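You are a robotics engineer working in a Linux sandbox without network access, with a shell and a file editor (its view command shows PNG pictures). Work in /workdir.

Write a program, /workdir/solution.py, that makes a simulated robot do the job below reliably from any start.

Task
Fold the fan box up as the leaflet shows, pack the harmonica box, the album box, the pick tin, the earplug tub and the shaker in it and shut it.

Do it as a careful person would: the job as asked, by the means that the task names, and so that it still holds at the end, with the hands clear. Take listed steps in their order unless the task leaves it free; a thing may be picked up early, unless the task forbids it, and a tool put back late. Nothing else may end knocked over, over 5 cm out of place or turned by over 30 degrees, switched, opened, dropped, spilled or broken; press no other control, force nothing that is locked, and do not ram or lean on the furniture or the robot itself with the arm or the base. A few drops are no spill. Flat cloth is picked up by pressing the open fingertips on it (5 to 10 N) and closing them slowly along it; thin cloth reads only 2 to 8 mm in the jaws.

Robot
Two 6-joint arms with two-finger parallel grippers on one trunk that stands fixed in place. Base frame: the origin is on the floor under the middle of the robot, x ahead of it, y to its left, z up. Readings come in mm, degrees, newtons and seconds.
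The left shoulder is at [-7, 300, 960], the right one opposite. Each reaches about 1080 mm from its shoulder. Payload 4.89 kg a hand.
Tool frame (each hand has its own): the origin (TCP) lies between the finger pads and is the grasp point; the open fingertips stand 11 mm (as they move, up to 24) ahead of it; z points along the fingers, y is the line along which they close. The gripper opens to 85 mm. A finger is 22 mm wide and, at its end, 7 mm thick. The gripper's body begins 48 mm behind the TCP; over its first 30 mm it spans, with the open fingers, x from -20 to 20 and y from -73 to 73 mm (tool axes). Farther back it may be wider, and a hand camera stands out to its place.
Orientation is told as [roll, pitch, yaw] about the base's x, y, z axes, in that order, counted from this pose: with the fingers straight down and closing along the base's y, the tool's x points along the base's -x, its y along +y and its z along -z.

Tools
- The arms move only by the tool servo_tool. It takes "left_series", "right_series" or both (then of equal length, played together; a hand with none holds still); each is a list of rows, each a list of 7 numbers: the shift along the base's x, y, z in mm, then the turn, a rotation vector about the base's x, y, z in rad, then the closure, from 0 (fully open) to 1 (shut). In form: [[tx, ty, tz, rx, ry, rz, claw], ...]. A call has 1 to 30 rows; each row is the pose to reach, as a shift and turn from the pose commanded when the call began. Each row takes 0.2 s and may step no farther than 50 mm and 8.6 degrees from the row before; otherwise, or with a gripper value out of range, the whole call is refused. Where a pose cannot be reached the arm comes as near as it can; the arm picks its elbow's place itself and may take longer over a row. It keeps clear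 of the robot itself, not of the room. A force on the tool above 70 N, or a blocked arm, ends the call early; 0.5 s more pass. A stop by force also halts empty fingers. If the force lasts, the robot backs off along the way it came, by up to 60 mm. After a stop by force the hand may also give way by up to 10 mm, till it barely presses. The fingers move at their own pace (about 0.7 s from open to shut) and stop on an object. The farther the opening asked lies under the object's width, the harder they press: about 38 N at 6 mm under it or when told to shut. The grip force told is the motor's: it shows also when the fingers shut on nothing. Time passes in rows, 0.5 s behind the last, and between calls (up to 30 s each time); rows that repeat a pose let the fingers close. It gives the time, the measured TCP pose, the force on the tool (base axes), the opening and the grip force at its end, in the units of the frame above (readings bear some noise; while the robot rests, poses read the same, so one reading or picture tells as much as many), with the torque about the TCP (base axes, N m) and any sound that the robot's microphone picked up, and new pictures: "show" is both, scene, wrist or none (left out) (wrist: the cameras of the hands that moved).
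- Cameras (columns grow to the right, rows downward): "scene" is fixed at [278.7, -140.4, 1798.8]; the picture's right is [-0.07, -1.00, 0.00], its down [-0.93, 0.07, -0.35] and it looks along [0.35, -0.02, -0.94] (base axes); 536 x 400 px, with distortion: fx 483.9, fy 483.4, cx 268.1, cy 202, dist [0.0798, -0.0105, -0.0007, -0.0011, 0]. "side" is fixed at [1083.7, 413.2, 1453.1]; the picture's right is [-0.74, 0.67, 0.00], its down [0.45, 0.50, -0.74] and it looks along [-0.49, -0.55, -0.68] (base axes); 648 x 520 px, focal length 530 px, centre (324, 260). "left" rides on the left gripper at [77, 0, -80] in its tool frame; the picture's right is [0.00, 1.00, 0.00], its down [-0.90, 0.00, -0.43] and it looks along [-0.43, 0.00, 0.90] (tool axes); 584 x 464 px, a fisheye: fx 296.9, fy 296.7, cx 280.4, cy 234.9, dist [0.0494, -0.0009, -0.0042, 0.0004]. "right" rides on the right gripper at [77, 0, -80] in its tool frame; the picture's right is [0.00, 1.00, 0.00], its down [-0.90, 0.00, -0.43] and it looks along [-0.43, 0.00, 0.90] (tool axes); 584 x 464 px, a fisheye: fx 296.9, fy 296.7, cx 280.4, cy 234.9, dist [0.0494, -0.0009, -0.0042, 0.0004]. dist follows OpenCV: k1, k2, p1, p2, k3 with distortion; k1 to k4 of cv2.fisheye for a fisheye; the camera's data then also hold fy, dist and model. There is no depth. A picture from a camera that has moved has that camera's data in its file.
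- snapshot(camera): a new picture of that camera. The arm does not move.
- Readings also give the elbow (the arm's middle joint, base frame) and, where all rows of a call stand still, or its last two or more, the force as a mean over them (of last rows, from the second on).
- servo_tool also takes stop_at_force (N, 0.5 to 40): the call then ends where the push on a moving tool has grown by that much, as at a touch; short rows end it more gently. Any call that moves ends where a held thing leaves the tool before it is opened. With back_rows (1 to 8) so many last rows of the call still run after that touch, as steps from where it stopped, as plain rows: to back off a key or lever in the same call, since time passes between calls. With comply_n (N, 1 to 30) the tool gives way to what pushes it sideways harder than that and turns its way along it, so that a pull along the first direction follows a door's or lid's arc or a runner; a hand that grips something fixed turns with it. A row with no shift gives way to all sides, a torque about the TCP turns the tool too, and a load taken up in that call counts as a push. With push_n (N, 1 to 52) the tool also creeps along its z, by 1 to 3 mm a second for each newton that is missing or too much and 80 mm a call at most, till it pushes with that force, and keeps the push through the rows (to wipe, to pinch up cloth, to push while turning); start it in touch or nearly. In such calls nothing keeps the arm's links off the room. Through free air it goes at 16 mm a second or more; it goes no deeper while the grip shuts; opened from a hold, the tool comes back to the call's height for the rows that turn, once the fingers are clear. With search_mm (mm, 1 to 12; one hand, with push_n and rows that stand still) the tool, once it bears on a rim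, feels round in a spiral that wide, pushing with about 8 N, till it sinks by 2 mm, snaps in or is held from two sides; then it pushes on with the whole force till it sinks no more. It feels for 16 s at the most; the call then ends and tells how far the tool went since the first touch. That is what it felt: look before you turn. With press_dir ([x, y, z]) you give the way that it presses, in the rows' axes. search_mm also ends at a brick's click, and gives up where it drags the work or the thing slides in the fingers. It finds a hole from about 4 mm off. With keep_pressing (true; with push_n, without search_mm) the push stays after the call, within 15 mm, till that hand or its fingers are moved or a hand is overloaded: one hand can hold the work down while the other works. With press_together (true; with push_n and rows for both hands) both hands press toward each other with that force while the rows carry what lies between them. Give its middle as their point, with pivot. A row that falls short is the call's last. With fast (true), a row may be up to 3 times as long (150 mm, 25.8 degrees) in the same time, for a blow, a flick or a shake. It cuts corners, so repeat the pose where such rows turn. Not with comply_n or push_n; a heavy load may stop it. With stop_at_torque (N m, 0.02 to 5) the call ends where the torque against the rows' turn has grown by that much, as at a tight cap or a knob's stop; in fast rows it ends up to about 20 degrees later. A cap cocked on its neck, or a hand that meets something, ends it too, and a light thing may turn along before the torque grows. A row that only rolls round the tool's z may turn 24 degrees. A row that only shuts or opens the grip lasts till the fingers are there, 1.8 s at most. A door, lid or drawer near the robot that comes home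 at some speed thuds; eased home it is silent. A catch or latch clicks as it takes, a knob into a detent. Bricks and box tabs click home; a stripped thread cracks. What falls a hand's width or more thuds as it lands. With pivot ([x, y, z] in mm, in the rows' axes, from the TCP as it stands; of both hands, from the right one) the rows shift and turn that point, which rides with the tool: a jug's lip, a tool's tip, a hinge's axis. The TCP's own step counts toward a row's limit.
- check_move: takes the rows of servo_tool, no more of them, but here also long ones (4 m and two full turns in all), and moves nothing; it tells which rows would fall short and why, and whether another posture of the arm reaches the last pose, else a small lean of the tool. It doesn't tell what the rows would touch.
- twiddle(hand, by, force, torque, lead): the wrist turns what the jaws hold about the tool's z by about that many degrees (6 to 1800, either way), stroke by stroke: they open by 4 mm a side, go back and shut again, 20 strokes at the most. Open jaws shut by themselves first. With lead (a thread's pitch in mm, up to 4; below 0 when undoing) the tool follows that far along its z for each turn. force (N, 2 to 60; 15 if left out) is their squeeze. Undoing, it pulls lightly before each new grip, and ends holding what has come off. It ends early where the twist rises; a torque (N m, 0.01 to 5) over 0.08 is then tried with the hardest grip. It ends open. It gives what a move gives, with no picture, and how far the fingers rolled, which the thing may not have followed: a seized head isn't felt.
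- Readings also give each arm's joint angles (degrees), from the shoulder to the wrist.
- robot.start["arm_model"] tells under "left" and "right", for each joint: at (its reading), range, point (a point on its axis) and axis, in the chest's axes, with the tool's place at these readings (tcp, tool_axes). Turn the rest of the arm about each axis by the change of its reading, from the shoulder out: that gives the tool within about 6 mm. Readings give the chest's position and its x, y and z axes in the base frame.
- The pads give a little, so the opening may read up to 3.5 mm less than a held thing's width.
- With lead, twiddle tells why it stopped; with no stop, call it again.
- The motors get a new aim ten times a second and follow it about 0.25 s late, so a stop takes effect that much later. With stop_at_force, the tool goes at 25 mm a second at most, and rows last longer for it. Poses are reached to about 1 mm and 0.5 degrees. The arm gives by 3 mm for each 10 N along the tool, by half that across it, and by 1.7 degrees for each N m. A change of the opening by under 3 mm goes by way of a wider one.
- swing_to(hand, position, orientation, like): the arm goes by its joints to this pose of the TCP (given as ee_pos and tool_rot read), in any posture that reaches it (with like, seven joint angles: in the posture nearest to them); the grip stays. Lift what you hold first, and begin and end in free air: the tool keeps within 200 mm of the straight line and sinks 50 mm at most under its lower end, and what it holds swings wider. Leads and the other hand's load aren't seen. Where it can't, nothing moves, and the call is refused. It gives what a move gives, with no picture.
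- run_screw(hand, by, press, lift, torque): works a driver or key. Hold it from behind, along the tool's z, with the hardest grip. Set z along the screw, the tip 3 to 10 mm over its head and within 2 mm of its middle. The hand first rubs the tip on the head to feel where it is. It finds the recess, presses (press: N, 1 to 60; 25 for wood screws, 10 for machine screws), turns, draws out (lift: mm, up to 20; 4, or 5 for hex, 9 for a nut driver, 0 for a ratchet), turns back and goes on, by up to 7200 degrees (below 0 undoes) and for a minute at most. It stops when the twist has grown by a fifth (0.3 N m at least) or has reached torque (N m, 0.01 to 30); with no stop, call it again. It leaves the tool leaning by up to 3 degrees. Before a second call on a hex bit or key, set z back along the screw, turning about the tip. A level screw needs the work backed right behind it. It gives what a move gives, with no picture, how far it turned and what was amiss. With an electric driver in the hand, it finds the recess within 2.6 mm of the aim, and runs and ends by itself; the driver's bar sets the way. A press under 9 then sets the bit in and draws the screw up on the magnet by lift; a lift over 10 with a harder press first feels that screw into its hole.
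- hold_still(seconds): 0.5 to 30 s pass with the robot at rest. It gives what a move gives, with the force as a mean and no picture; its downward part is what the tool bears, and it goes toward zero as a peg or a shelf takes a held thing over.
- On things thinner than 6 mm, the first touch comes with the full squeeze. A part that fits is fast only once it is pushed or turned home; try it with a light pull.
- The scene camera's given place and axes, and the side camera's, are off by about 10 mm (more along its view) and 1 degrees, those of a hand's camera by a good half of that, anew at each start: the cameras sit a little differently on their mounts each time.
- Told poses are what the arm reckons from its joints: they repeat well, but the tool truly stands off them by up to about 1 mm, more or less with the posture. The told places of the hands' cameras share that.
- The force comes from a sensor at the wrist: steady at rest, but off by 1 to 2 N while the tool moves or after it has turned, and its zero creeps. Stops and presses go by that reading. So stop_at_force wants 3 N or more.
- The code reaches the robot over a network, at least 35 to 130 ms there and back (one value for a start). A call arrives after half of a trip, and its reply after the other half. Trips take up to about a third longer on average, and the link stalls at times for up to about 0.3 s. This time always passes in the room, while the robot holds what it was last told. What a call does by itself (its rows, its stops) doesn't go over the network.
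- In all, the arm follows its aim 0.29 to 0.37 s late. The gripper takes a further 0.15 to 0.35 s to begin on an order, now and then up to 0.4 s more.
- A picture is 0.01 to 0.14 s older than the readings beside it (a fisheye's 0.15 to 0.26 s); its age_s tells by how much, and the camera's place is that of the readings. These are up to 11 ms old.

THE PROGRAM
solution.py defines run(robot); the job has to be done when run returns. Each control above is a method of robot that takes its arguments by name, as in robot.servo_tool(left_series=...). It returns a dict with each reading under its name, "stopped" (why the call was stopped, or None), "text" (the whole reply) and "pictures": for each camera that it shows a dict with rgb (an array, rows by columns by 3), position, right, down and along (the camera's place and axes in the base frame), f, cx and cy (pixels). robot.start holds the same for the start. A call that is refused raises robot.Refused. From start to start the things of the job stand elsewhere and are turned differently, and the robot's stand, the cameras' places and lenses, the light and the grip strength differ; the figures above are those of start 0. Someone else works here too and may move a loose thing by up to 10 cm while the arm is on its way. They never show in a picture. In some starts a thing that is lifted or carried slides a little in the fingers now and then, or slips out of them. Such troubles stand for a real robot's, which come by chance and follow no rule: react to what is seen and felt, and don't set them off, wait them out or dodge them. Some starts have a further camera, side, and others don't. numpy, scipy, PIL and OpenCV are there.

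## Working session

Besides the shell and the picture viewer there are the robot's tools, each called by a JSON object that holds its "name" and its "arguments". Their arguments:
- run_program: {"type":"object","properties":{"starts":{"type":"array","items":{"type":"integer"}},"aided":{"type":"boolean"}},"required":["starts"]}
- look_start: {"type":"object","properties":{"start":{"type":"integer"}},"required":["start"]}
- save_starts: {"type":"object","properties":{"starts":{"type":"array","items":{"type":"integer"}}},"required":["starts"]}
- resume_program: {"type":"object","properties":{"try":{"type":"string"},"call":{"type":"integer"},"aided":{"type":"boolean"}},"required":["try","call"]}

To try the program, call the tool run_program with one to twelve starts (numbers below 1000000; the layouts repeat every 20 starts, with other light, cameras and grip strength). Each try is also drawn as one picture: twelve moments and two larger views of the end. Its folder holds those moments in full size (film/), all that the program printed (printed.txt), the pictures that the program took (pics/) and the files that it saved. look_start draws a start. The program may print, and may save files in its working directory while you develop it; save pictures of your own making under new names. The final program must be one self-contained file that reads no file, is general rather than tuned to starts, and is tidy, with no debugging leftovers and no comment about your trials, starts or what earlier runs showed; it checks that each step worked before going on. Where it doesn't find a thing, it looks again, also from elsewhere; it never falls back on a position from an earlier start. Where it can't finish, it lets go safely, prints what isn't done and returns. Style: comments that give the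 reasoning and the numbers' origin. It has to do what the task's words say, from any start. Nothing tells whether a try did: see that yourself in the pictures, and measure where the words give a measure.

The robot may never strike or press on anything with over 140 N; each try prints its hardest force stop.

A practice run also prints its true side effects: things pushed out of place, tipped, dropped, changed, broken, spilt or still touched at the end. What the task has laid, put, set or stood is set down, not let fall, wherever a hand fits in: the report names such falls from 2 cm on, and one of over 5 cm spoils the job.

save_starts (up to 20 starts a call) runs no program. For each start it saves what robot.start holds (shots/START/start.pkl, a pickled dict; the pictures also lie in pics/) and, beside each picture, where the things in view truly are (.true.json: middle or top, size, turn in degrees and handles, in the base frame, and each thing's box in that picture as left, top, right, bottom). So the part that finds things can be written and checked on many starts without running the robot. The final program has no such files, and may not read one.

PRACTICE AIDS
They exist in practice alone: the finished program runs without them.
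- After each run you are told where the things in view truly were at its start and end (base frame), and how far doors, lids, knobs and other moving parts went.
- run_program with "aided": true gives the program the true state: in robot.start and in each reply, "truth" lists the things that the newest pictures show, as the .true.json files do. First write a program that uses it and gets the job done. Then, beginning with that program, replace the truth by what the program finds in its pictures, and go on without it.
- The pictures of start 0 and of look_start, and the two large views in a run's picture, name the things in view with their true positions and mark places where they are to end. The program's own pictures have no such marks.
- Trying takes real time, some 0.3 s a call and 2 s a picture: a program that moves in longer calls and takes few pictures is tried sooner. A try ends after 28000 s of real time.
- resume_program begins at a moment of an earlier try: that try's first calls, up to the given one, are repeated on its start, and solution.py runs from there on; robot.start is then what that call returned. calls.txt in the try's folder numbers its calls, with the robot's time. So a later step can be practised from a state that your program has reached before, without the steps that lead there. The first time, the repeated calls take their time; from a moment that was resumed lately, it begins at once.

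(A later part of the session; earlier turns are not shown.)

View /workdir/runs/042_start532/film.png

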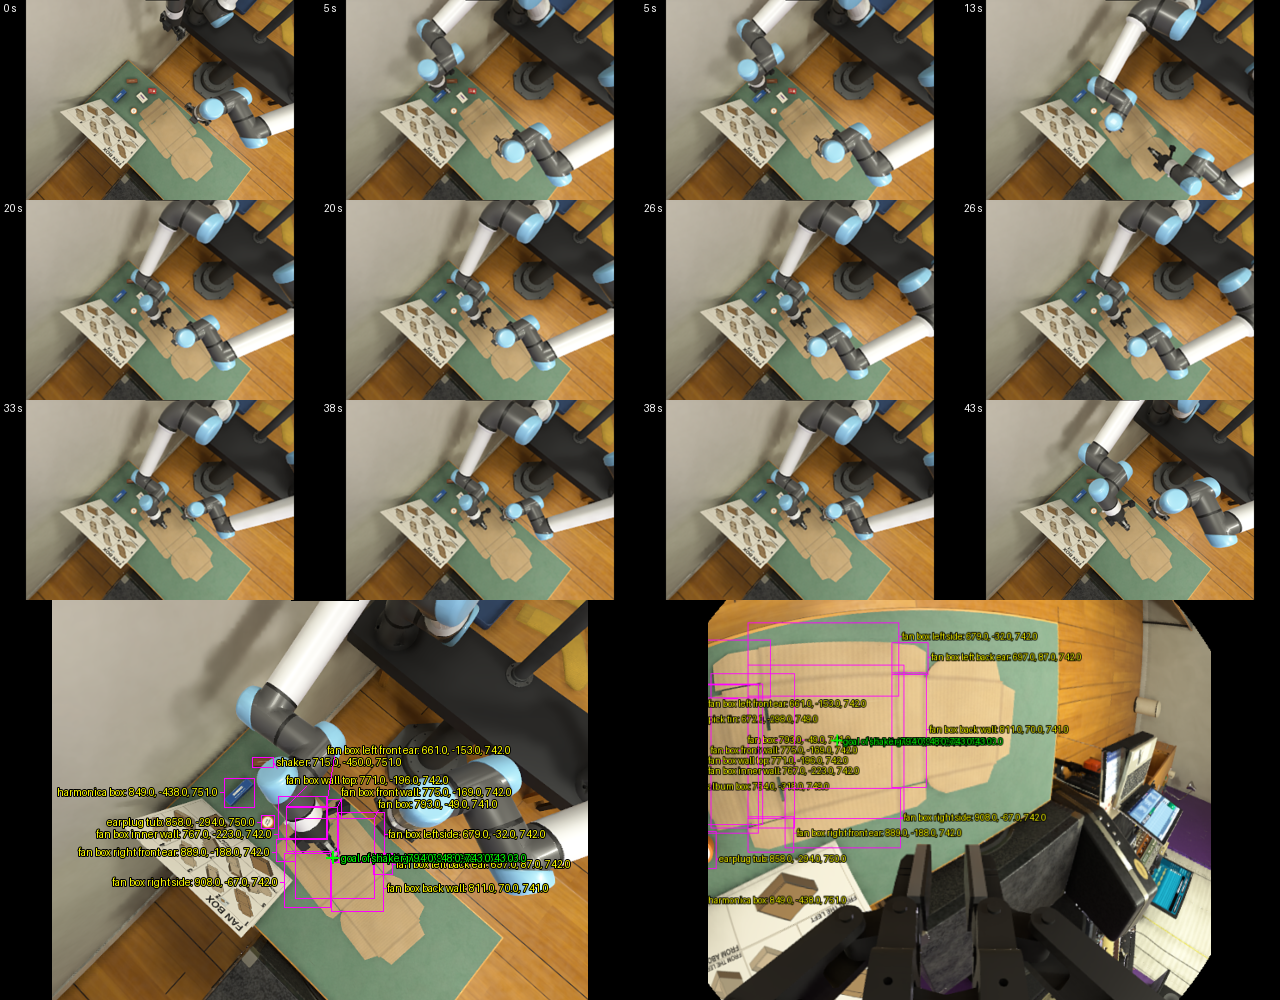

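```bash
cd /workdir && grep -h "stopped" runs/*/log.txt | sed -E 's/^ *! [0-9]+ //; s/[0-9]+(\.[0-9]+)?/N/g' | sort | uniq -c | sort -rn | cut -c1-330 | head -20; python3 pk.py 042_start34 042_start529; cat mkres; cat build
```

```text
    203 ["stopped in row N (right hand): the force on the tool changed by as much as was asked; the commanded pose now lies on the row's line, as far along as the tool got"]
     42 ['stopped in row N (right hand): the held thing left the tool; the commanded pose is now the measured one']
      6 ['stopped in row N (left hand): the held thing left the tool; the commanded pose is now the measured one']
      3 ['heard: click, click', 'stopped in row N (right hand): the held thing left the tool; the commanded pose is now the measured one']
      1 ['the right forearm leant on something, up to N N', 'stops so far: N', 'stopped in row N (right hand): the arm was blocked (forearm on something outside); the commanded pose is now the measured one']
      1 ['stops so far: N, the hardest at N N', 'stopped in row N (right hand): the force on the tool passed its limit at N N (the readings are from after the stop); the commanded pose is now the measured one']
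      1 TROUBLE Trouble('a move was stopped in row N (right hand): the force on the tool passed its limit at N N (the readings are from after the stop); the commanded pose is now the measured one')
      1 TROUBLE Trouble('a move was stopped in row N (right hand): the arm was blocked (forearm on something outside); the commanded pose is now the measured one')
      1    ! ['stopped in row N (right hand): the held thing left the tool; the commanded pose is now the measured one'] 'stopped in row N (right hand): the held thing left the tool; the commanded pose is now the measured one'
      1    ! ['stopped in row N (left hand): the held thing left the tool; the commanded pose is now the measured one']
== runs/042_start34

214 sha-pic- p30,-287,4g51 p4g31 SLIP
222 HAR[1,-174,10,-4] sha-pic- p1,-176,5g51 p5g31 T s-17,65,7g31 s6g39
235 HAR[-16,65,13,-1] sha-pic- p154,-377,5g48 p5g28 T s-32,20,8g28 s7g36
248 SHA[-30,21,13,-1] pic- p-42,-238,4g62 p4g41 s52,21,7g41 s5g49
261 EAR[52,22,12,110] pic- p147,-208,5g65 p4g44 SLIP
269 ALB[13,-157,8,-5] pic- p15,-157,5g53 p4g44 s-36,-36,8g44 s5g52
282 ALB[-36,-36,11,0] pic- p-44,-376,5g60 p5g40 SLIP c-18,-244,39g9
290 PIC[-43,-345,8,-5] pic- A:pic- p-40,-346,4g60 p5g40 T s43,-38,7g40 s5g48
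305 PIC[43,-38,11,-1] 
== runs/042_start529

211 sha-ear-alb-pic- T p-26,-267,23g51 p26g51 p25g15 p25g51
220 HAR[12,-226,10,13] sha-ear-alb-pic- p15,-226,5g52 p5g31 T s-18,66,7g31 s6g39
233 HAR[-17,66,13,-1] ear-alb-pic- p162,-255,5g48 p4g28 T s-20,0,8g28 s7g36
246 SHA[-20,1,13,179] ear-alb-pic- p-48,-453,4g62 p4g41 T s52,21,7g41 s6g49
259 EAR[53,21,12,-5] alb-pic- p145,-406,4g65 p5g44 T s25,-40,25g44 s25g52
272 ALB[26,-39,11,-1] pic- p13,-336,5g60 p4g40 T s-40,-40,25g40 s23g48
285 PIC[-39,-40,20,-1] 
#!/usr/bin/env python3
# mkres RUN_startN STEP [exp.py]: solution.py = main + dev + resume mark (+ experiment)
import sys,pickle,os
n,b=pickle.load(open(f'/workdir/runs/{sys.argv[1]}/views.pkl','rb'))[1][sys.argv[2]]
open('/tmp/res.py','w').write(f'\n_RESUME = ({sys.argv[2]!r}, {b!r})\n'); print('step starts at call',n)
os.system('cd /workdir; ./build dev.py /tmp/res.py '+' '.join(sys.argv[3:]))
#!/bin/bash
# build [extra dev files]: main.py = final program; solution.py = main + extras
cd /workdir; cat src/[0-9]_*.py > main.py; cat main.py "$@" > solution.py; python3 -m py_compile solution.py
```

```bash
cd /workdir && awk '/^STEP pack/,/^STEP shut/' runs/042_start529/log.txt | sed -E 's/ LS=.*box/ box/' | cut -c1-190; cat pk.py
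```

```text
STEP pack 209
210 t=493 pack:1338 R[ 19.5 -10.  130.7] g0 F[ 0.3  0.5 -0.1] | box[476, -30, 741] -1
   TRACK 211 pack:1338 True 161/0.98 161/0.98 err [ 0.6  0.9  0.3 -0.2]
   THINGS 211 pack:1339  har[-0.3  3.3] sha- ear- alb- pic-
212 t=497 pick_up:1257 R[ -26.5 -264.6   90.6] g51 F[-0.2 -0.8  0.2] | box[476, -30, 741] -1
   THINGS 213 pick_up:1259  har[0.2 0.7] sha[-0.3  1.2] ear[0.2 2.2] alb- pic[1.2 2.2]
214 t=499 pick_up:1269 R[ -26.1 -267.1   60.9] g51 F[ 0.2 -0.2  0.2] | box[476, -30, 741] -1
   ! 215 ["stopped in row 11 (right hand): the force on the tool changed by as much as was asked; the commanded pose now lies on the row's line, as far along as the tool got"]
215 t=502 pick_up:1271 R[ -25.5 -267.1   22.7] g51 F[ 0.5 -0.5  0.6] | box[476, -30, 741] -1
216 t=503 pick_up:1272 R[ -25.5 -266.9   25.6] g51 F[ 0.1 -0.1 -0.5] | box[476, -30, 741] -1
217 t=505 pick_up:1276 R[ -26.1 -267.    24.9] g15 F[ 0.2 -0.3 -0.4] | box[476, -30, 741] -1
218 t=507 pick_up:1279 R[ -25.7 -267.1   25.2] g51 F[ 0.2  0.  -0.5] | box[476, -30, 741] -1
219 t=510 pack:1338 R[ 19.2 -10.1 130. ] g0 F[ 0.7  0.6 -0.4] | box[476, -30, 741] -1
   TRACK 220 pack:1338 True 158/0.96 158/0.96 err [ 0.9  0.5  0.3 -0.2]
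   THINGS 220 pack:1339  har[-0.3  2. ] sha- ear- alb- pic-
221 t=515 pick_up:1257 R[  13.5 -224.6   89.8] g52 F[-0.1 -0.6 -0.5] | box[476, -30, 741] -1
   THINGS 222 pick_up:1259  har[1.2 0.7] sha- ear- alb[-1.3  1.7] pic[-0.8  2.7]
223 t=517 pick_up:1269 R[  15.2 -226.    59.7] g52 F[ 0.4 -0.4 -0.4] | box[476, -30, 741] -1
224 t=520 pick_up:1271 R[  15.  -225.7    4.6] g52 F[ 0.  -0.1  0.4] | box[476, -30, 741] -1
225 t=522 pick_up:1276 R[  14.9 -225.7    4.6] g31 F[-0.  -0.2  0.4] | box[476, -30, 741] -1
226 t=527 carry_in:1312 R[-17.8  66.   68.4] g31 F[ 0.1  0.9 -0.8] | box[476, -30, 741] -1
   TRACK 227 carry_in:1314 True 116/0.97 114/0.97 err [ 1.   0.1  0.3 -0. ]
228 t=528 carry_in:1315 R[-17.9  66.1  68.5] g31 F[ 0.1  0.3 -1.2] | box[476, -30, 741] -1
   ! 229 ["stopped in row 17 (right hand): the force on the tool changed by as much as was asked; the commanded pose now lies on the row's line, as far along as the tool got"]
229 t=533 set_down:1285 R[-17.7  65.8   6.9] g31 F[0.1 0.5 1.5] | box[476, -30, 741] -1
230 t=535 set_down:1287 R[-18.   65.9   6.1] g39 F[-0.   0.6  0.5] | box[476, -30, 741] -1
231 t=537 set_down:1288 R[-17.9  65.8  90.8] g39 F[0.6 0.3 0. ] | box[476, -30, 741] -1
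232 t=539 pack:1338 R[ 20.2 -10.1 130.1] g0 F[ 0.3 -0.1  0.3] | box[476, -30, 741] -1
   TRACK 233 pack:1338 True 160/0.98 159/0.97 err [ 0.9  0.6  0.3 -0.2]
   THINGS 233 pack:1339  har[0.7 1.3] sha[-0.3  2.3] ear- alb- pic-
234 t=544 pick_up:1257 R[ 162.1 -253.9   89.6] g48 F[ 0.1 -2.1  0.7] | RS=89 RFE=90 FW=89 WT=88 IW=91 LID=-1 LW=94 FL=52 box[476, -30, 741] -1
   THINGS 235 pick_up:1259  har[ -0.8 -13.3] sha[-0.3  0.7] ear- alb[-1.3  1.7] pic-
236 t=546 pick_up:1269 R[ 162.4 -255.8   60.5] g48 F[ 0.2 -2.   0.8] | RS=89 RFE=90 FW=89 WT=88 IW=91 LID=-1 LW=94 FL=52 box[476, -30, 741] -1
237 t=549 pick_up:1271 R[ 162.2 -255.2    4.7] g48 F[-0.2  0.3 -0.2] | RS=89 LFE=90 RFE=90 FW=89 WT=88 IW=91 LW=94 FL=52 box[476, -30, 741] -1
238 t=551 pick_up:1276 R[ 162.1 -255.3    4.5] g28 F[-0.   0.  -0.5] | RS=89 LFE=90 RFE=90 FW=89 WT=88 IW=91 LW=94 FL=52 box[476, -30, 741] -1
239 t=557 carry_in:1312 R[-20.6  -0.1  68.9] g28 F[ 0.4  2.6 -0.8] | box[476, -30, 741] -1
   TRACK 240 carry_in:1314 True 129/0.98 130/0.98 err [ 1.   1.2  0.3 -0.1]
241 t=558 carry_in:1315 R[-20.    0.2  68.9] g28 F[ 0.2  2.  -0.9] | box[476, -30, 741] -1
   ! 242 ["stopped in row 17 (right hand): the force on the tool changed by as much as was asked; the commanded pose now lies on the row's line, as far along as the tool got"]
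242 t=563 set_down:1285 R[-20.2  -0.3   7.7] g28 F[0.1 0.4 0.8] | box[476, -30, 741] -1
243 t=565 set_down:1287 R[-20.1  -0.3   7. ] g36 F[-0.1  0.5  0.4] | box[476, -30, 741] -1
244 t=566 set_down:1288 R[-20.4  -0.3  90.2] g36 F[-0.1  0.1 -0.6] | box[476, -30, 741] -1
245 t=568 pack:1338 R[ 20.5 -10.1 129.9] g0 F[-0.4  0.3  0.3] | box[476, -30, 741] -1
   TRACK 246 pack:1338 True 157/0.96 156/0.96 err [ 0.8  0.8  0.3 -0.1]
   THINGS 246 pack:1339  har[0.7 1.7] sha[0.2 0.7] ear- alb- pic-
247 t=574 pick_up:1257 R[ -48.1 -450.9   89.6] g62 F[-0.2 -0.2  0.1] | LFE=90 RFE=90 FW=89 WT=88 IW=91 LID=-1 LW=94 RW=93 FL=52 box[476, -30, 741] -1
   THINGS 248 pick_up:1259  har- sha- ear[0.2 0.2] alb[-1.3 -1.3] pic[ 0.7 -2.3]
249 t=576 pick_up:1269 R[ -47.4 -453.    60. ] g62 F[-0.2  0.4  0. ] | LFE=90 RFE=90 FW=89 WT=88 IW=91 LID=-1 LW=94 RW=93 FL=52 box[476, -30, 741] -1
250 t=579 pick_up:1271 R[ -47.9 -452.7    4.4] g62 F[ 0.  -0.3 -0.2] | LFE=90 RFE=90 FW=89 WT=88 IW=91 LID=-1 LW=94 RW=93 FL=52 box[476, -30, 741] -1
251 t=581 pick_up:1276 R[ -48.  -452.5    4.4] g41 F[-0.2 -0.3 -0.1] | LFE=90 RFE=90 FW=89 WT=88 IW=91 LID=-1 LW=94 RW=93 FL=52 box[476, -30, 741] -1
252 t=587 carry_in:1312 R[51.5 20.4 68.2] g41 F[-0.1 -0.2 -0.2] | box[476, -30, 741] -1
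   TRACK 253 carry_in:1314 True 122/0.99 122/0.99 err [ 0.5  0.7  0.3 -0.2]
254 t=589 carry_in:1315 R[51.6 20.4 68.2] g41 F[-0.5 -0.5  0. ] | box[476, -30, 741] -1
   ! 255 ["stopped in row 17 (right hand): the force on the tool changed by as much as was asked; the commanded pose now lies on the row's line, as far along as the tool got"]
255 t=593 set_down:1285 R[52.1 21.4  7. ] g41 F[0.5 0.3 0.3] | box[476, -30, 741] -1
256 t=595 set_down:1287 R[52.1 21.3  5.5] g49 F[ 0.5  0.2 -0.1] | box[476, -30, 741] -1
257 t=597 set_down:1288 R[51.7 21.4 90. ] g49 F[ 0.6  0.6 -0.7] | box[476, -30, 741] -1
258 t=598 pack:1338 R[ 20.1 -10.  129.7] g0 F[-0.1  0.  -0.4] | box[476, -30, 741] -1
   TRACK 259 pack:1338 True 158/0.96 158/0.96 err [ 0.8  0.5  0.3 -0.1]
   THINGS 259 pack:1339  har[0.7 1.4] sha[-0.3  0.4] ear[1.7 0.9] alb- pic-
260 t=604 pick_up:1257 R[ 144.1 -407.3   89.6] g65 F[ 0.1 -0.2 -0.1] | RFE=90 FW=89 WT=88 IW=91 LID=-1 LW=94 RW=93 FL=52 box[476, -30, 741] -1
   THINGS 261 pick_up:1259  har- sha- ear- alb[-0.8 -0.3] pic[ 2.7 -0.3]
262 t=606 pick_up:1269 R[ 144.5 -406.4   60. ] g65 F[ 0.5 -0.1 -0.1] | RFE=90 FW=89 WT=88 IW=91 LID=-1 LW=94 RW=93 FL=52 box[476, -30, 741] -1
263 t=609 pick_up:1271 R[ 144.6 -406.1    4.5] g65 F[-0.2 -0.   0.3] | RFE=90 FW=89 WT=88 IW=91 LID=-1 LW=94 RW=93 FL=52 box[476, -30, 741] -1
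264 t=611 pick_up:1276 R[ 144.4 -406.     4.8] g44 F[-0.1  0.1 -0.1] | RFE=90 FW=89 WT=88 IW=91 LID=-1 LW=94 RW=93 FL=52 box[476, -30, 741] -1
265 t=617 carry_in:1312 R[ 25.  -40.2  68.3] g44 F[-0.1  0.7 -0.3] | box[476, -30, 741] -1
   TRACK 266 carry_in:1314 True 75/0.97 75/0.97 err [ 0.7  0.8  0.3 -0.2]
267 t=619 carry_in:1315 R[ 25.2 -40.6  68.4] g44 F[-0.5  0.3 -0.2] | box[476, -30, 741] -1
   ! 268 ["stopped in row 14 (right hand): the force on the tool changed by as much as was asked; the commanded pose now lies on the row's line, as far along as the tool got"]
268 t=622 set_down:1285 R[ 25.3 -39.6  24.6] g44 F[0.3 0.2 0.8] | box[476, -30, 741] -1
269 t=624 set_down:1287 R[ 25.5 -40.3  24.6] g52 F[-0.2  0.3  5.7] | box[476, -30, 741] -1
270 t=626 set_down:1288 R[ 25.1 -40.2  90. ] g52 F[ 0.1  0.8 -0.1] | box[476, -30, 741] -1
271 t=628 pack:1338 R[ 19.4 -10.5 130.2] g0 F[0.3 0.4 0.1] | box[476, -30, 741] -1
   TRACK 272 pack:1338 True 157/0.96 157/0.96 err [ 0.8  0.8  0.3 -0.2]
   THINGS 272 pack:1339  har[0.7 1.3] sha[0.7 0.8] ear[2.2 1.3] alb[ 2.7 -0.2] pic-
273 t=633 pick_up:1257 R[  17.1 -336.7   90.7] g60 F[ 0.3  0.2 -0.1] | LFE=90 RFE=90 FW=89 WT=88 IW=91 LID=-1 LW=94 RW=93 FL=52 box[476, -30, 741] -1
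   THINGS 274 pick_up:1259  har- sha- ear- alb- pic[-1.3  0.2]
275 t=635 pick_up:1269 R[  13.  -335.8   59.9] g60 F[0.4 0.1 0.2] | LFE=90 RFE=90 FW=89 WT=88 IW=91 LID=-1 LW=94 RW=93 FL=52 box[476, -30, 741] -1
276 t=638 pick_up:1271 R[  13.2 -335.8    4.8] g60 F[-0.3  0.3  0. ] | LFE=90 RFE=90 FW=89 WT=88 IW=91 LID=-1 LW=94 RW=93 FL=52 box[476, -30, 741] -1
277 t=640 pick_up:1276 R[  13.3 -335.8    4.5] g40 F[-0.5  0.1 -0.1] | LFE=90 RFE=90 FW=89 WT=88 IW=91 LID=-1 LW=94 RW=93 FL=52 box[476, -30, 741] -1
278 t=646 carry_in:1312 R[-40.4 -40.9  68.5] g40 F[-0.   0.4 -0.5] | box[476, -30, 741] -1
   TRACK 279 carry_in:1314 True 111/0.92 111/0.92 err [ 1.1  0.5  0.3 -0.1]
280 t=647 carry_in:1315 R[-40.6 -40.7  68.6] g40 F[ 0.  -0.1 -0.6] | box[476, -30, 741] -1
   ! 281 ["stopped in row 14 (right hand): the force on the tool changed by as much as was asked; the commanded pose now lies on the row's line, as far along as the tool got"]
281 t=651 set_down:1285 R[-40.  -40.2  25.4] g40 F[-0.5  0.2  1. ] | box[476, -30, 741] -1
282 t=652 set_down:1287 R[-39.8 -40.2  23.3] g48 F[-0.3 -0.   0.4] | box[476, -30, 741] -1
283 t=654 set_down:1288 R[-40.5 -40.8  89.5] g48 F[-0.7  0.2 -0.5] | box[476, -30, 741] -1
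284 t=656 pack:1338 R[ 18.9 -10.5 129.9] g0 F[-0.4 -0.   0. ] | box[476, -30, 741] -1
   TRACK 285 pack:1338 True 159/0.97 160/0.98 err [ 0.8  0.4  0.3 -0.2]
   THINGS 285 pack:1339  har[0.7 1.3] sha[0.7 0.3] ear[1.7 0.8] alb[ 1.7 -0.2] pic[ 1.2 -0.2]
STEP shut 285
from off import *
import re
for d in sorted(sum((glob.glob('runs/'+a+'*') for a in sys.argv[1:]),[])):
    R={r['n']:r for r in rec(d)}; print('==',d); on=False; out=''; last={}
    for l in open(d+'/log.txt'):
        if l.startswith('STEP'): on='pack' in l
        if not on: continue
        m=re.match(r'(\d+) t=\d+ (\w+):\d+ .*?R\[([^]]*)\] g(\d+)',l)
        if 'INJECT' in l: out+=' INJECT '+l.split()[2][:3]+l.split()[-1]
        elif 'left the tool' in l: out+=' SLIP'
        elif 'as was asked' in l: touch=True; out+=' T'
        elif m and m[2] not in ('pack',):
            p=[round(float(x)) for x in m[3].split()]
            if m[2]=='seek': out+=' s'
            elif p[2]<55 or out.endswith('T'): out+=f" {m[2][0]}"+(f"{p[0]},{p[1]}," if max(abs(p[0]-last.get('x',999)),abs(p[1]-last.get('y',999)))>2 else '')+f"{p[2]}g{m[4]}"; last['x'],last['y']=p[:2]
        elif 'THINGS' in l and ' pack:' in l:
            n=int(l.split()[1]); T={t['name']:t for t in R[n].get('truth') or []}
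            if 'ASKEW' not in l:
                print(out); out=f'{n}'
                for t in THINGS:
                    if t.name in T and 'fan box' in T:
                        c=np.r_[np.array(T[t.name]['centre'])-T['fan box']['centre'],T[t.name]['yaw']].astype(int)
                        if t.name in last and abs(c-last[t.name]).max()>4: out+=f' {t.name[:3].upper()}{c.tolist()}'.replace(', ',',')
                        last[t.name]=c
            bad=[x for x in re.findall(r'(\w{3})(-|\[[^]]*\])',l) if x[1]=='-' or 'ASKEW' in l or np.abs(np.array(x[1][1:-1].split(),float)).max()>5]
            out+=(' A:' if 'ASKEW' in l else ' ')+''.join(a+re.sub(r' +',' ',b) for a,b in bad)
    print(out)
```

```bash
cd /workdir && cat src/1_model.py src/2_vision.py src/3_things.py
```

```text
"""Fold the fan box as its leaflet shows, pack five things in it and shut it.

Lengths are in mm, angles in degrees, forces in N. Most places are told in the
box frame: its origin lies on the table under the middle of the box's floor,
x points away from the robot, y from the front wall toward the lid, z up.
A hand's place is that of its fingertips, since they do the folding.
"""
import re
from collections import namedtuple

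import cv2
import numpy as np
from scipy.spatial.transform import Rotation

LEFT, RIGHT = HANDS = ("left", "right")
OTHER = {LEFT: RIGHT, RIGHT: LEFT}
NEAR, FAR = -1, 1    # the sign of x
FRONT, BACK = -1, 1  # the sign of y


class Trouble(Exception):
    """A step did not work, and trying it again did not help."""


# ------------------------------------------------------------------ geometry

def turn(axis, degrees):
    return Rotation.from_euler(axis, degrees, degrees=True).as_matrix()


def swing(vector):
    """The rotation matrix of a rotation vector in degrees."""
    return cv2.Rodrigues(np.radians(np.asarray(vector, float)))[0]


def frame(origin, axes):
    matrix = np.eye(4)
    matrix[:3, :3], matrix[:3, 3] = axes, origin
    return matrix


def level_frame(x, y, z, yaw):
    return frame((x, y, z), swing((0, 0, yaw)))


def apply(matrix, points):
    return np.asarray(points, float) @ matrix[:3, :3].T + matrix[:3, 3]


def unit(vectors):
    return vectors / (np.linalg.norm(vectors, axis=-1, keepdims=True) + 1e-9)


def polar(radius, degrees):
    return radius * np.array([np.cos(np.radians(degrees)), np.sin(np.radians(degrees))])


def span(half, step):
    """Values a step apart from about -half to half, with 0 among them."""
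    count = round(half / step)
    return np.arange(-count, count + 1) * float(step)


def grid(*axes):
    return np.stack(np.meshgrid(*axes, indexing="ij"), -1).reshape(-1, len(axes))


def ramp(values, zero, one):
    return np.clip((values - zero) / (one - zero), 0, 1)


# --------------------------------------------------------------- the fan box
# Sizes were measured in rectified hand-camera pictures of the flat blank.

CARD = 2.8                     # thickness
SIDE_X, SIDE_HEIGHT = 91.5, 48.0
EAR_Y = 93.2
WALL_Y = 96.6                  # creases of the front and the back wall
TOP_Y, INNER_Y, FRONT_END = 144.4, 151.1, 197.5
DOUBLE_WALL_Y = -93.3          # the middle of the rolled-over front wall
LID_Y = 144.8
WING_X, WING_DEPTH = 86.7, 39.8
FLAP_Y, FLAP_DEPTH = 327.5, 38.5
TABLE_Z = 740.0                # a desk's usual height; the survey measures it


class Panel:
    """A convex piece of the blank that hangs by a crease on its parent.

    The crease lies `offset` from the origin along `outward`; a positive angle
    folds the panel up. All is told for the blank lying flat.
    """

    def __init__(self, parent, outward, offset, outline):
        self.parent = parent
        self.outward = np.array([*outward, 0.0])
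        self.crease = self.outward * offset + (0, 0, CARD / 2)
        corners = cv2.convexHull(np.float32(outline))[:, 0].astype(float)
        corners = np.c_[corners, np.full(len(corners), CARD / 2)]
        sides = np.roll(corners, -1, 0) - corners
        normals = unit(np.cross(sides, (0, 0, 1)))
        # The panel as half spaces, planes @ point <= limits, to cast rays at.
        self.planes = np.vstack([normals, (0, 0, 1), (0, 0, -1)])
        self.limits = np.r_[np.sum(normals * corners, 1), CARD, 0]
        # Points 5 mm apart along the rim, each with its outward normal.
        counts = np.maximum(np.linalg.norm(sides, axis=1) // 5, 1).astype(int)
        shares = np.concatenate([(np.arange(n) + 0.5) / n for n in counts])
        self.rim = np.repeat(corners, counts, 0) + np.repeat(sides, counts, 0) * shares[:, None]
        self.normals = np.repeat(normals, counts, 0)

    def fold(self, angle):
        axes = swing(np.cross(self.outward, (0, 0, 1)) * angle)
        return frame(self.crease - axes @ self.crease, axes)


def cut_blank():
    """All panels by name, each after its parent."""
    def across(*half):
        return [(sign * x, y) for x, y in half for sign in (NEAR, FAR)]

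    flap_end = FLAP_Y + FLAP_DEPTH
    panels = {
        "floor": Panel(None, (0, 1), 0, across((SIDE_X, -WALL_Y), (SIDE_X, WALL_Y))),
        "front wall": Panel("floor", (0, -1), WALL_Y, across((SIDE_X, -WALL_Y), (SIDE_X, -TOP_Y))),
        "wall top": Panel("front wall", (0, -1), TOP_Y, across((88.5, -TOP_Y), (88.5, -INNER_Y))),
        "inner wall": Panel("wall top", (0, -1), INNER_Y, across((88.5, -INNER_Y), (85.7, -FRONT_END))),
        "back wall": Panel("floor", (0, 1), WALL_Y, across((SIDE_X, WALL_Y), (SIDE_X, LID_Y))),
        "lid": Panel("back wall", (0, 1), LID_Y, across((WING_X, LID_Y), (WING_X, FLAP_Y))),
        "flap": Panel("lid", (0, 1), FLAP_Y, across((81.5, FLAP_Y), (76.8, 347), (70, flap_end))),
    }
    top, tip = SIDE_X + SIDE_HEIGHT, WING_X + WING_DEPTH
    side = [(SIDE_X, -94.5), (top, -94.5), (top, 94.5), (SIDE_X, 94.5)]
    wing = [(WING_X, 150.5), (102, 156), (113, 168.5), (121.5, 183), (tip, 196), (tip, 304), (WING_X, 319.5)]
    tab = [(34, -FRONT_END), (66, -FRONT_END), (64, -200.3), (36, -200.3)]
    for x in (NEAR, FAR):
        panels["side", x] = Panel("floor", (x, 0), SIDE_X, np.multiply(side, (x, 1)))
        panels["wing", x] = Panel("lid", (x, 0), WING_X, np.multiply(wing, (x, 1)))
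        panels["tab", x] = Panel("inner wall", (0, -1), FRONT_END, np.multiply(tab, (x, 1)))
        for y, end in ((FRONT, 153.5), (BACK, 148)):
            ear = [(94, EAR_Y), (137.5, EAR_Y), (137.5, end - 18), (127.5, end), (94, end)]
            panels["ear", x, y] = Panel(("side", x), (0, y), EAR_Y, np.multiply(ear, (x, y)))
    return panels


PANELS = cut_blank()
PLACE_KEYS = ("x", "y", "z", "yaw")


def box_frame(state):
    """A state maps PLACE_KEYS, the creases and the camera errors to numbers."""
    return level_frame(*(state[key] for key in PLACE_KEYS))


def panel_frames(state):
    frames = {None: box_frame(state)}
    for name, panel in PANELS.items():
        angle = state.get(name)
        frames[name] = frames[panel.parent] @ panel.fold(angle) if angle else frames[panel.parent]
    return frames


def first_hit(frames, eye, targets):
    """Where rays first meet the box: 0 at the eye, 1 at the target, inf if never."""
    nearest = np.full(len(targets), np.inf)
    for name, panel in PANELS.items():
        inverse = np.linalg.inv(frames[name])
        start = apply(inverse, eye)
        rates = (apply(inverse, targets) - start) @ panel.planes.T + 1e-12
        times = (panel.limits - panel.planes @ start) / rates
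        enter = np.where(rates < 0, times, 0).max(1)
        leave = np.where(rates > 0, times, np.inf).min(1)
        nearest = np.where(enter < leave, np.minimum(nearest, enter), nearest)
    return nearest


def silhouette(frames, eye):
    """The points of the box that stand out against the background from the eye.

    Gives their panels' numbers, their places on the flat blank, and in the base
    frame the direction of their edge and that toward the background. Slits
    under 6 mm are left out: they show shadow, not the table.
    """
    owners, flat, world, along = [], [], [], []
    for number, (name, panel) in enumerate(PANELS.items()):
        for face in (-CARD / 2, CARD / 2):
            owners.append(np.full(len(panel.rim), number))
            flat.append(panel.rim + (0, 0, face))
            world.append(apply(frames[name], flat[-1]))
            along.append(np.cross(panel.normals, (0, 0, 1)) @ frames[name][:3, :3].T)
    owners, flat, world, along = map(np.concatenate, (owners, flat, world, along))
    across = unit(np.cross(along, world - eye))
    free = {by: np.isinf(first_hit(frames, eye, world + by * across)) for by in (-6, -0.1, 0.1, 6)}
    sign = 1 * (free[0.1] & free[6]) - 1 * (free[-0.1] & free[-6])
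    keep = sign != 0
    return owners[keep], flat[keep], along[keep], (across * sign[:, None])[keep]


def in_world(frames, owners, flat):
    matrices = np.array([frames[name] for name in PANELS])[owners]
    return np.einsum("nij,nj->ni", matrices[:, :3, :3], flat) + matrices[:, :3, 3]


# ------------------------------------------------------------------ pictures

def sample(image, pixels):
    """The image's values at (column, row) pairs; 0 outside it."""
    flat = np.float32(np.clip(pixels, -9, 9999)).reshape(-1, 2)
    padded = np.pad(flat, ((0, 1024 - len(flat) % 1024), (0, 0))).reshape(-1, 1024, 2)
    values = cv2.remap(image, padded, None, cv2.INTER_LINEAR)
    return values.ravel()[:len(flat)].reshape(np.shape(pixels)[:-1])


def log_colours(rgb):
    """Red over green, green over blue, and green; 6 is added so that grain in black has no colour."""
    red, green, blue = cv2.split(np.log(cv2.GaussianBlur(rgb, (0, 0), 0.8) + 6))
    return red - green, green - blue, green


class View:
    """A picture with its camera, and what its colours tell.

    Cast and brightness differ from picture to picture, so each colour is taken
    as a log ratio to the green table top in the same picture: `warm` for red
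    over green, `yellow` for green over blue, `light` for green alone. Card then
    reads about (0.37, 0.11, 0.2), and the table spreads by 0.06 about zero.
    """

    def __init__(self, camera, picture):
        self.camera, self.lens = camera, picture
        self.told = frame(picture["position"],
                          np.transpose([picture[key] for key in ("right", "down", "along")]))
        rgb = np.float32(picture["rgb"])
        warm, yellow, light = log_colours(rgb)
        greenish = (warm < -0.03) & (yellow > -0.03) & (yellow - warm > 0.22) & (light > 3.9)
        if greenish.sum() < 500:
            greenish = warm <= np.percentile(warm, 1)
        green = np.median(rgb[greenish], axis=0)
        # Overexposure cuts off red first. White then loses the picture's cast;
        # card stays yellower than the table, and its red is made up from its green.
        self.bright, cut_off = rgb[..., 0] > 205, rgb[..., 0] > 245
        yellowish = rgb[..., 1] / green[1] > rgb[..., 2] / green[2]
        self.glare = ~yellowish & (rgb.min(2) > np.where(cut_off, 180, 210))
        card_red = 1.45 * green[0] * rgb[..., 1] / green[1]
        rgb[..., 0] = np.maximum(rgb[..., 0], card_red * (cut_off & yellowish))
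        self.warm, self.yellow, self.light = (part - np.median(part[greenish]) for part in log_colours(rgb))
        lit = ramp(self.light, -1.5, -1.1) * ~self.glare
        self.table = lit * ramp(np.hypot(self.warm, 0.6 * self.yellow), 0.2, 0.12)
        self.card = ramp(self.light, -1.1, -0.8) * ramp(self.warm, 0.22, 0.3) * ramp(self.yellow, -0.06, 0.02)
        # Linear in the table's share of a pixel: 1 on the table, 0 on card of
        # any brightness. Its steepest rise is the edge, to a fraction of a pixel.
        self.share = (card_red - rgb[..., 0]) / (0.45 * green[0])
        # A cut edge shows the card's flutes as a row of small dark holes.
        holes = cv2.morphologyEx(self.light, cv2.MORPH_BLACKHAT, np.ones((9, 9)))
        self.flutes = cv2.GaussianBlur(ramp(holes, 0.1, 0.5) * ramp(self.light + holes, -1.0, -0.7), (0, 0), 1.5)

    def pose(self, state):
        """The camera's frame, with the error of its mount taken out."""
        error = [state.get((self.camera, axis), 0.0) for axis in range(6)]
        return self.told @ frame(error[:3], swing(error[3:]))

    def eye(self, state):
        return self.pose(state)[:3, 3]

    def project(self, state, points):
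        """Pixels of base-frame points, by OpenCV's fisheye model."""
        x, y, z = np.moveaxis(apply(np.linalg.inv(self.pose(state)), points), -1, 0)
        radius = np.hypot(x, y) + 1e-9
        angle = np.arctan2(radius, z)
        scale = angle * np.polyval([*self.lens["dist"][::-1], 1], np.minimum(angle, 1.6) ** 2) / radius
        return np.stack([self.lens["f"] * x * scale + self.lens["cx"],
                         self.lens["fy"] * y * scale + self.lens["cy"]], -1)


# ----------------------------------------------------------- finding the box

Edges = namedtuple("Edges", "view owners flat normals pixels missed")


def match_edges(view, state, reach):
    """Look up to `reach` pixels across the box's outline for card next to table.

    `missed` counts the points where the picture plainly says otherwise. Points
    behind the fingers or in front of the room's floor count neither way.
    """
    frames = panel_frames(state)
    owners, flat, along, outward = silhouette(frames, view.eye(state))
    world = in_world(frames, owners, flat)
    pixels = view.project(state, world)
    tangents = unit(view.project(state, world + along) - pixels)
    normals = tangents[:, ::-1] * (1, -1)
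    normals *= np.sign(np.sum(normals * (view.project(state, world + outward) - pixels), 1))[:, None]
    steps = span(reach, 0.5)

    def profile(image, ahead):
        line = pixels[:, None] + normals[:, None] * (steps + ahead)[:, None]
        return np.mean([sample(image, line + tangents[:, None] * by) for by in (-1.5, 0, 1.5)], 0)

    # The dark cut edge of the card may be 6 pixels wide; card lies behind it.
    inside = np.maximum(profile(view.card, -3), profile(view.card, -8))
    plausible = (profile(view.table, 3) > 0.6) & (profile(view.table, -3) < 0.4) & (inside > 0.5)
    rise = np.maximum(profile(view.share, 0.75) - profile(view.share, -0.75), 0)
    best = np.argmax(rise * plausible, 1)
    weights = rise ** 2 * (np.abs(steps - steps[best, None]) <= 1.5) + 1e-9
    offsets = weights @ steps / weights.sum(1)
    found = (rise * plausible).max(1) > 0.08
    missed = ~found & (sample(view.table, pixels - 4 * normals) > 0.6)
    pixels = pixels + normals * offsets[:, None]
    return Edges(view, owners[found], flat[found], normals[found], pixels[found], missed.sum())


def edge_errors(matches, state):
    frames = panel_frames(state)
    return np.concatenate([
        np.sum((m.view.project(state, in_world(frames, m.owners, m.flat)) - m.pixels) * m.normals, 1)
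        for m in matches])


Fit = namedtuple("Fit", "state count share")


def fit_outline(views, state, spreads, reaches=(12, 6, 3)):
    """Adjust the state's entries named in `spreads` till the outline fits.

    Each spread says how far that entry may be off. Gauss-Newton steps with
    Cauchy weights keep stray edges from counting. The fit tells how many
    points of the outline, and what share of them, agree within 1.5 pixels.
    """
    keys, scales = list(spreads), np.array(list(spreads.values()), float)
    start = np.array([state.get(key, 0.0) for key in keys])

    def changed(change):
        return {**state, **dict(zip(keys, start + change * scales))}

    change = np.zeros(len(keys))
    for reach in reaches:
        matches = [match_edges(view, changed(change), reach) for view in views]
        errors = edge_errors(matches, changed(change))
        slopes = np.transpose([edge_errors(matches, changed(change + 0.01 * nudge)) - errors
                               for nudge in np.eye(len(keys))]) / 0.01
        for _ in range(8):
            weighted = slopes.T / (1 + (4 * errors / reach) ** 2)
            step = np.linalg.solve(weighted @ slopes + np.eye(len(keys)), -weighted @ errors - change)
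            change, errors = change + step, errors + slopes @ step
    count = int(np.sum(np.abs(errors) < 1.5))
    return Fit(changed(change), count, count / (len(errors) + sum(m.missed for m in matches) + 1))


def rim_score(view, state, inner, outer):
    """Gains where card lies just inside a rim and table outside; loses at table inside."""
    inner, outer = view.project(state, inner), view.project(state, outer)
    return np.sum(sample(view.card, inner) * sample(view.table, outer) - sample(view.table, inner), -1)


def rims(frames, outward, names=PANELS):
    return np.vstack([apply(frames[name], PANELS[name].rim + outward * PANELS[name].normals) for name in names])


def search_box(views, state, distance, degrees):
    """Try places and turns round the given one, coarse to fine; give the best."""
    frames = panel_frames({**state, "x": 0, "y": 0, "z": 0, "yaw": 0})
    for step in (24, 8, 3):
        depth = max(0.7 * step, 4)
        pairs = np.array([rims(frames, by)[::6] for by in (-depth, depth)])
        places = grid(span(distance, step), span(distance, step), [0]) + box_frame(state)[:3, 3]
        # 0.22 degrees move the blank's ends, 260 mm from its middle, by 1 mm.
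        yaws = state["yaw"] + span(degrees, 0.22 * step)
        scores = np.array([
            sum(rim_score(view, state, *(pairs @ turn("z", yaw).T)[:, None] + places[:, None]) for view in views)
            for yaw in yaws])
        yaw, place = np.unravel_index(scores.argmax(), scores.shape)
        state = {**state, "x": places[place, 0], "y": places[place, 1], "yaw": yaws[yaw]}
        distance, degrees = 1.4 * step, 0.35 * step
    return state


def fold_angle(view, state, name, lowest, highest):
    """The angle of a crease at which outline and cut edges fit the picture best."""
    panel, eye = PANELS[name], view.eye(state)
    cut = panel.normals @ panel.outward > -0.9
    # A panel that hangs on this one unfolded turns with it.
    names = [name] + [other for other in PANELS if PANELS[other].parent == name and not state.get(other)]

    def score(angle):
        frames = panel_frames({**state, name: angle})
        rim = apply(frames[name], panel.rim[cut])
        facing = np.sum(panel.normals[cut] @ frames[name][:3, :3].T * unit(eye - rim), 1)
        flutes = sample(view.flutes, view.project(state, rim)) @ (facing > 0.2)
        return 3 * flutes + rim_score(view, state, rims(frames, -3, names), rims(frames, 3, names))

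    return max(np.arange(lowest, highest + 1, 2.0), key=score)


def table_corner(views, state):
    """The base-frame x of the table's near edge and y of its right end."""
    xs, ys = state["x"] + span(350, 2), state["y"] + span(850, 2)
    points = grid(xs, ys, [state["z"]]).reshape(len(xs), len(ys), 3)
    green = np.max([sample(view.table, view.project(state, points)) for view in views], 0)
    # 8 mm of wood frame the green.
    return [places[np.argmax(shares > 0.3 * shares.max())] - 8
            for places, shares in ((xs, green.mean(1)), (ys, green.mean(0)))]


# -------------------------------------------------------- finding the things

def is_white(view):
    return (view.warm > 0.14) & (view.warm + view.yellow < 0.34) & (view.light > -0.15) | view.glare


def is_blue(view):
    return (view.warm + view.yellow < 0.1 * view.light - 0.2) & (view.warm < 0.12) & (view.yellow < -0.25)


def is_red(view):
    return (view.warm - view.yellow > 0.7) & (view.yellow > -0.22)


def is_orange(view):
    """Card in shade comes near it; where the picture is bright, it pales."""
    return ((view.warm + view.yellow + 0.8 * view.light > 0.85) & (view.warm > 0.47) & (view.yellow > 0.12)
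            | view.bright & (view.warm > 0.25) & (view.yellow > 0.17))


def is_brown(view):
    """The shaker's hue is 0.52 to 0.6; that of card nears it the darker the card is."""
    hue = view.warm - view.yellow / 2
    return (hue > 0.43 - 0.08 * view.light) & (hue < 0.75) & (np.abs(view.yellow - 0.18) < 0.18) & (view.light > -1.2)


Thing = namedtuple("Thing", "name length width height colour place")

# Each lies with its length along x at its place in the box frame. The rows are
# at least 16 mm apart, to let a finger in, 12 mm from where the wings go, and 30 mm
# from the front wall, for the knuckles. They are filled from the back, so that
# nothing is carried over one that is packed.
THINGS = (
    Thing("harmonica box", 106, 31, 23, is_blue, (-17, 66)),
    Thing("shaker", 75, 28, 22, is_brown, (-32, 20.5)),
    Thing("earplug tub", 42, 42, 21, is_orange, (52, 21)),
    Thing("album box", 70, 45, 18, is_white, (-37, -35)),
    Thing("pick tin", 58, 40, 18, is_red, (43, -37)),
)


def is_round(thing):
    return thing.length == thing.width


def rectangle(half_x, half_y):
    """Points along a level rectangle's rim."""
    shares = np.linspace(-1, 1, 13)
    return np.vstack([grid(shares, (-1, 1), [0]), grid((-1, 1), shares, [0])]) * (half_x, half_y, 0)


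def footprint(thing):
    if is_round(thing):
        return np.array([(*polar(thing.width / 2, angle), 0) for angle in range(0, 360, 15)])
    return rectangle(thing.length / 2, thing.width / 2)


def cover(points, xs, ys):
    """A map over xs and ys that is 1 inside the points' convex hull."""
    cells = (points[:, :2] - (xs[0], ys[0])) / (xs[1] - xs[0])
    image = np.zeros((len(xs), len(ys)), np.uint8)
    cv2.fillConvexPoly(image, cv2.convexHull(np.int32(16 * cells[:, ::-1])), 255, cv2.LINE_AA, 4)
    return np.float32(image) / 255


def grow(mask, cells):
    return cv2.dilate(mask, cv2.getStructuringElement(cv2.MORPH_ELLIPSE, (2 * cells + 1,) * 2))


def find_thing(view, state, thing, area, askew=False):
    """The thing's frame, if it lies in view in the area (x0, x1, y0, y1); else None.

    The picture is laid flat at the height of the thing's top. Its shape is tried
    at all places and turns; the best few are then fitted finely, sides included.
    A thing that may lie `askew`, as after a fall, need not fill that shape.
    """
    own = np.float32(thing.colour(view))
    white = np.float32(is_white(view))  # all five bear white print
    coloured = np.any([other.colour(view) for other in THINGS], 0)
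    # Where brown or orange blurs into green, a thin seam looks like card.
    card = np.float32((view.warm > 0.26) & (view.yellow > -0.02) & ~coloured)
    ground = np.maximum(view.table, cv2.morphologyEx(card, cv2.MORPH_OPEN, np.ones((5, 5))))
    evidence = np.maximum(own, 0.4 * white) - ground
    eye, top = view.eye(state), state["z"] + thing.height + CARD / 2

    def flattened(xs, ys, *images):
        pixels = view.project(state, grid(xs, ys, [top]).reshape(len(xs), len(ys), 3))
        return [sample(image, pixels) for image in images]

    def fitted(guess):
        xs, ys = guess[0] + span(90, 0.75), guess[1] + span(90, 0.75)
        maps = flattened(xs, ys, evidence, own, np.maximum(own, white), ground)

        def outline(x, y, yaw):
            upper = apply(level_frame(x, y, top, yaw), footprint(thing))
            lower = eye + (upper - eye) * (eye[2] - top) / (eye[2] - top + thing.height)
            return cover(np.vstack([upper, lower]), xs, ys)

        for size in (4, 4, 4, 2, 2, 2, 1, 1, 1, 0.5, 0.5):
            for nudge in np.eye(3) * size:
                guess = max((guess, guess + nudge, guess - nudge), key=lambda g: np.sum(outline(*g) * maps[0]))
        inside = outline(*guess)
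        around = grow(inside, 9) - grow(inside, 3)
        _, own_in, known_in, ground_in = (np.average(image, weights=inside) for image in maps)
        _, _, known_out, ground_out = (np.average(image, weights=around) for image in maps)
        # The tub's orange is only a rim round its label. Ground must lie all
        # round, which rules out the drawings on the leaflet.
        slack = 0.2 if askew else 0
        if (own_in > (0.12 if is_round(thing) else 0.45 - slack) and known_in > 0.5 - slack
                and ground_in < 0.3 + slack and known_out < 0.3 + slack and ground_out > 0.4 - slack):
            return level_frame(*guess[:2], state["z"], guess[2])
        return None

    xs, ys = np.arange(*area[:2], 3.0), np.arange(*area[2:], 3.0)
    flat, = flattened(xs, ys, evidence)
    yaws = [0] if is_round(thing) else range(0, 180, 10)
    shapes = [cover(footprint(thing) @ turn("z", yaw).T, span(66, 3), span(66, 3)) for yaw in yaws]
    scores = np.array([cv2.filter2D(flat, -1, 1.5 * shape - 0.5 * grow(shape, 3)) for shape in shapes])
    for _ in range(3):
        yaw, row, column = np.unravel_index(scores.argmax(), scores.shape)
        spot = fitted(np.array([xs[row], ys[column], yaws[yaw]]))
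        # A fit that has run to the area's border lies on the room's floor or the leaflet.
        if spot is not None and np.all((spot[:2, 3] - area[::2] > 12) & (area[1::2] - spot[:2, 3] > 12)):
            return spot
        scores[:, max(row - 12, 0):row + 12, max(column - 12, 0):column + 12] = -np.inf
    return None


def clearance(points, spot, thing):
    """How far the points stay from a thing that lies at this spot, seen from above."""
    local = np.abs(apply(np.linalg.inv(spot), points)[:, :2])
    if is_round(thing):
        return np.hypot(*local.T).min() - thing.width / 2
    return (local - (thing.length / 2, thing.width / 2)).max(1).min()
```

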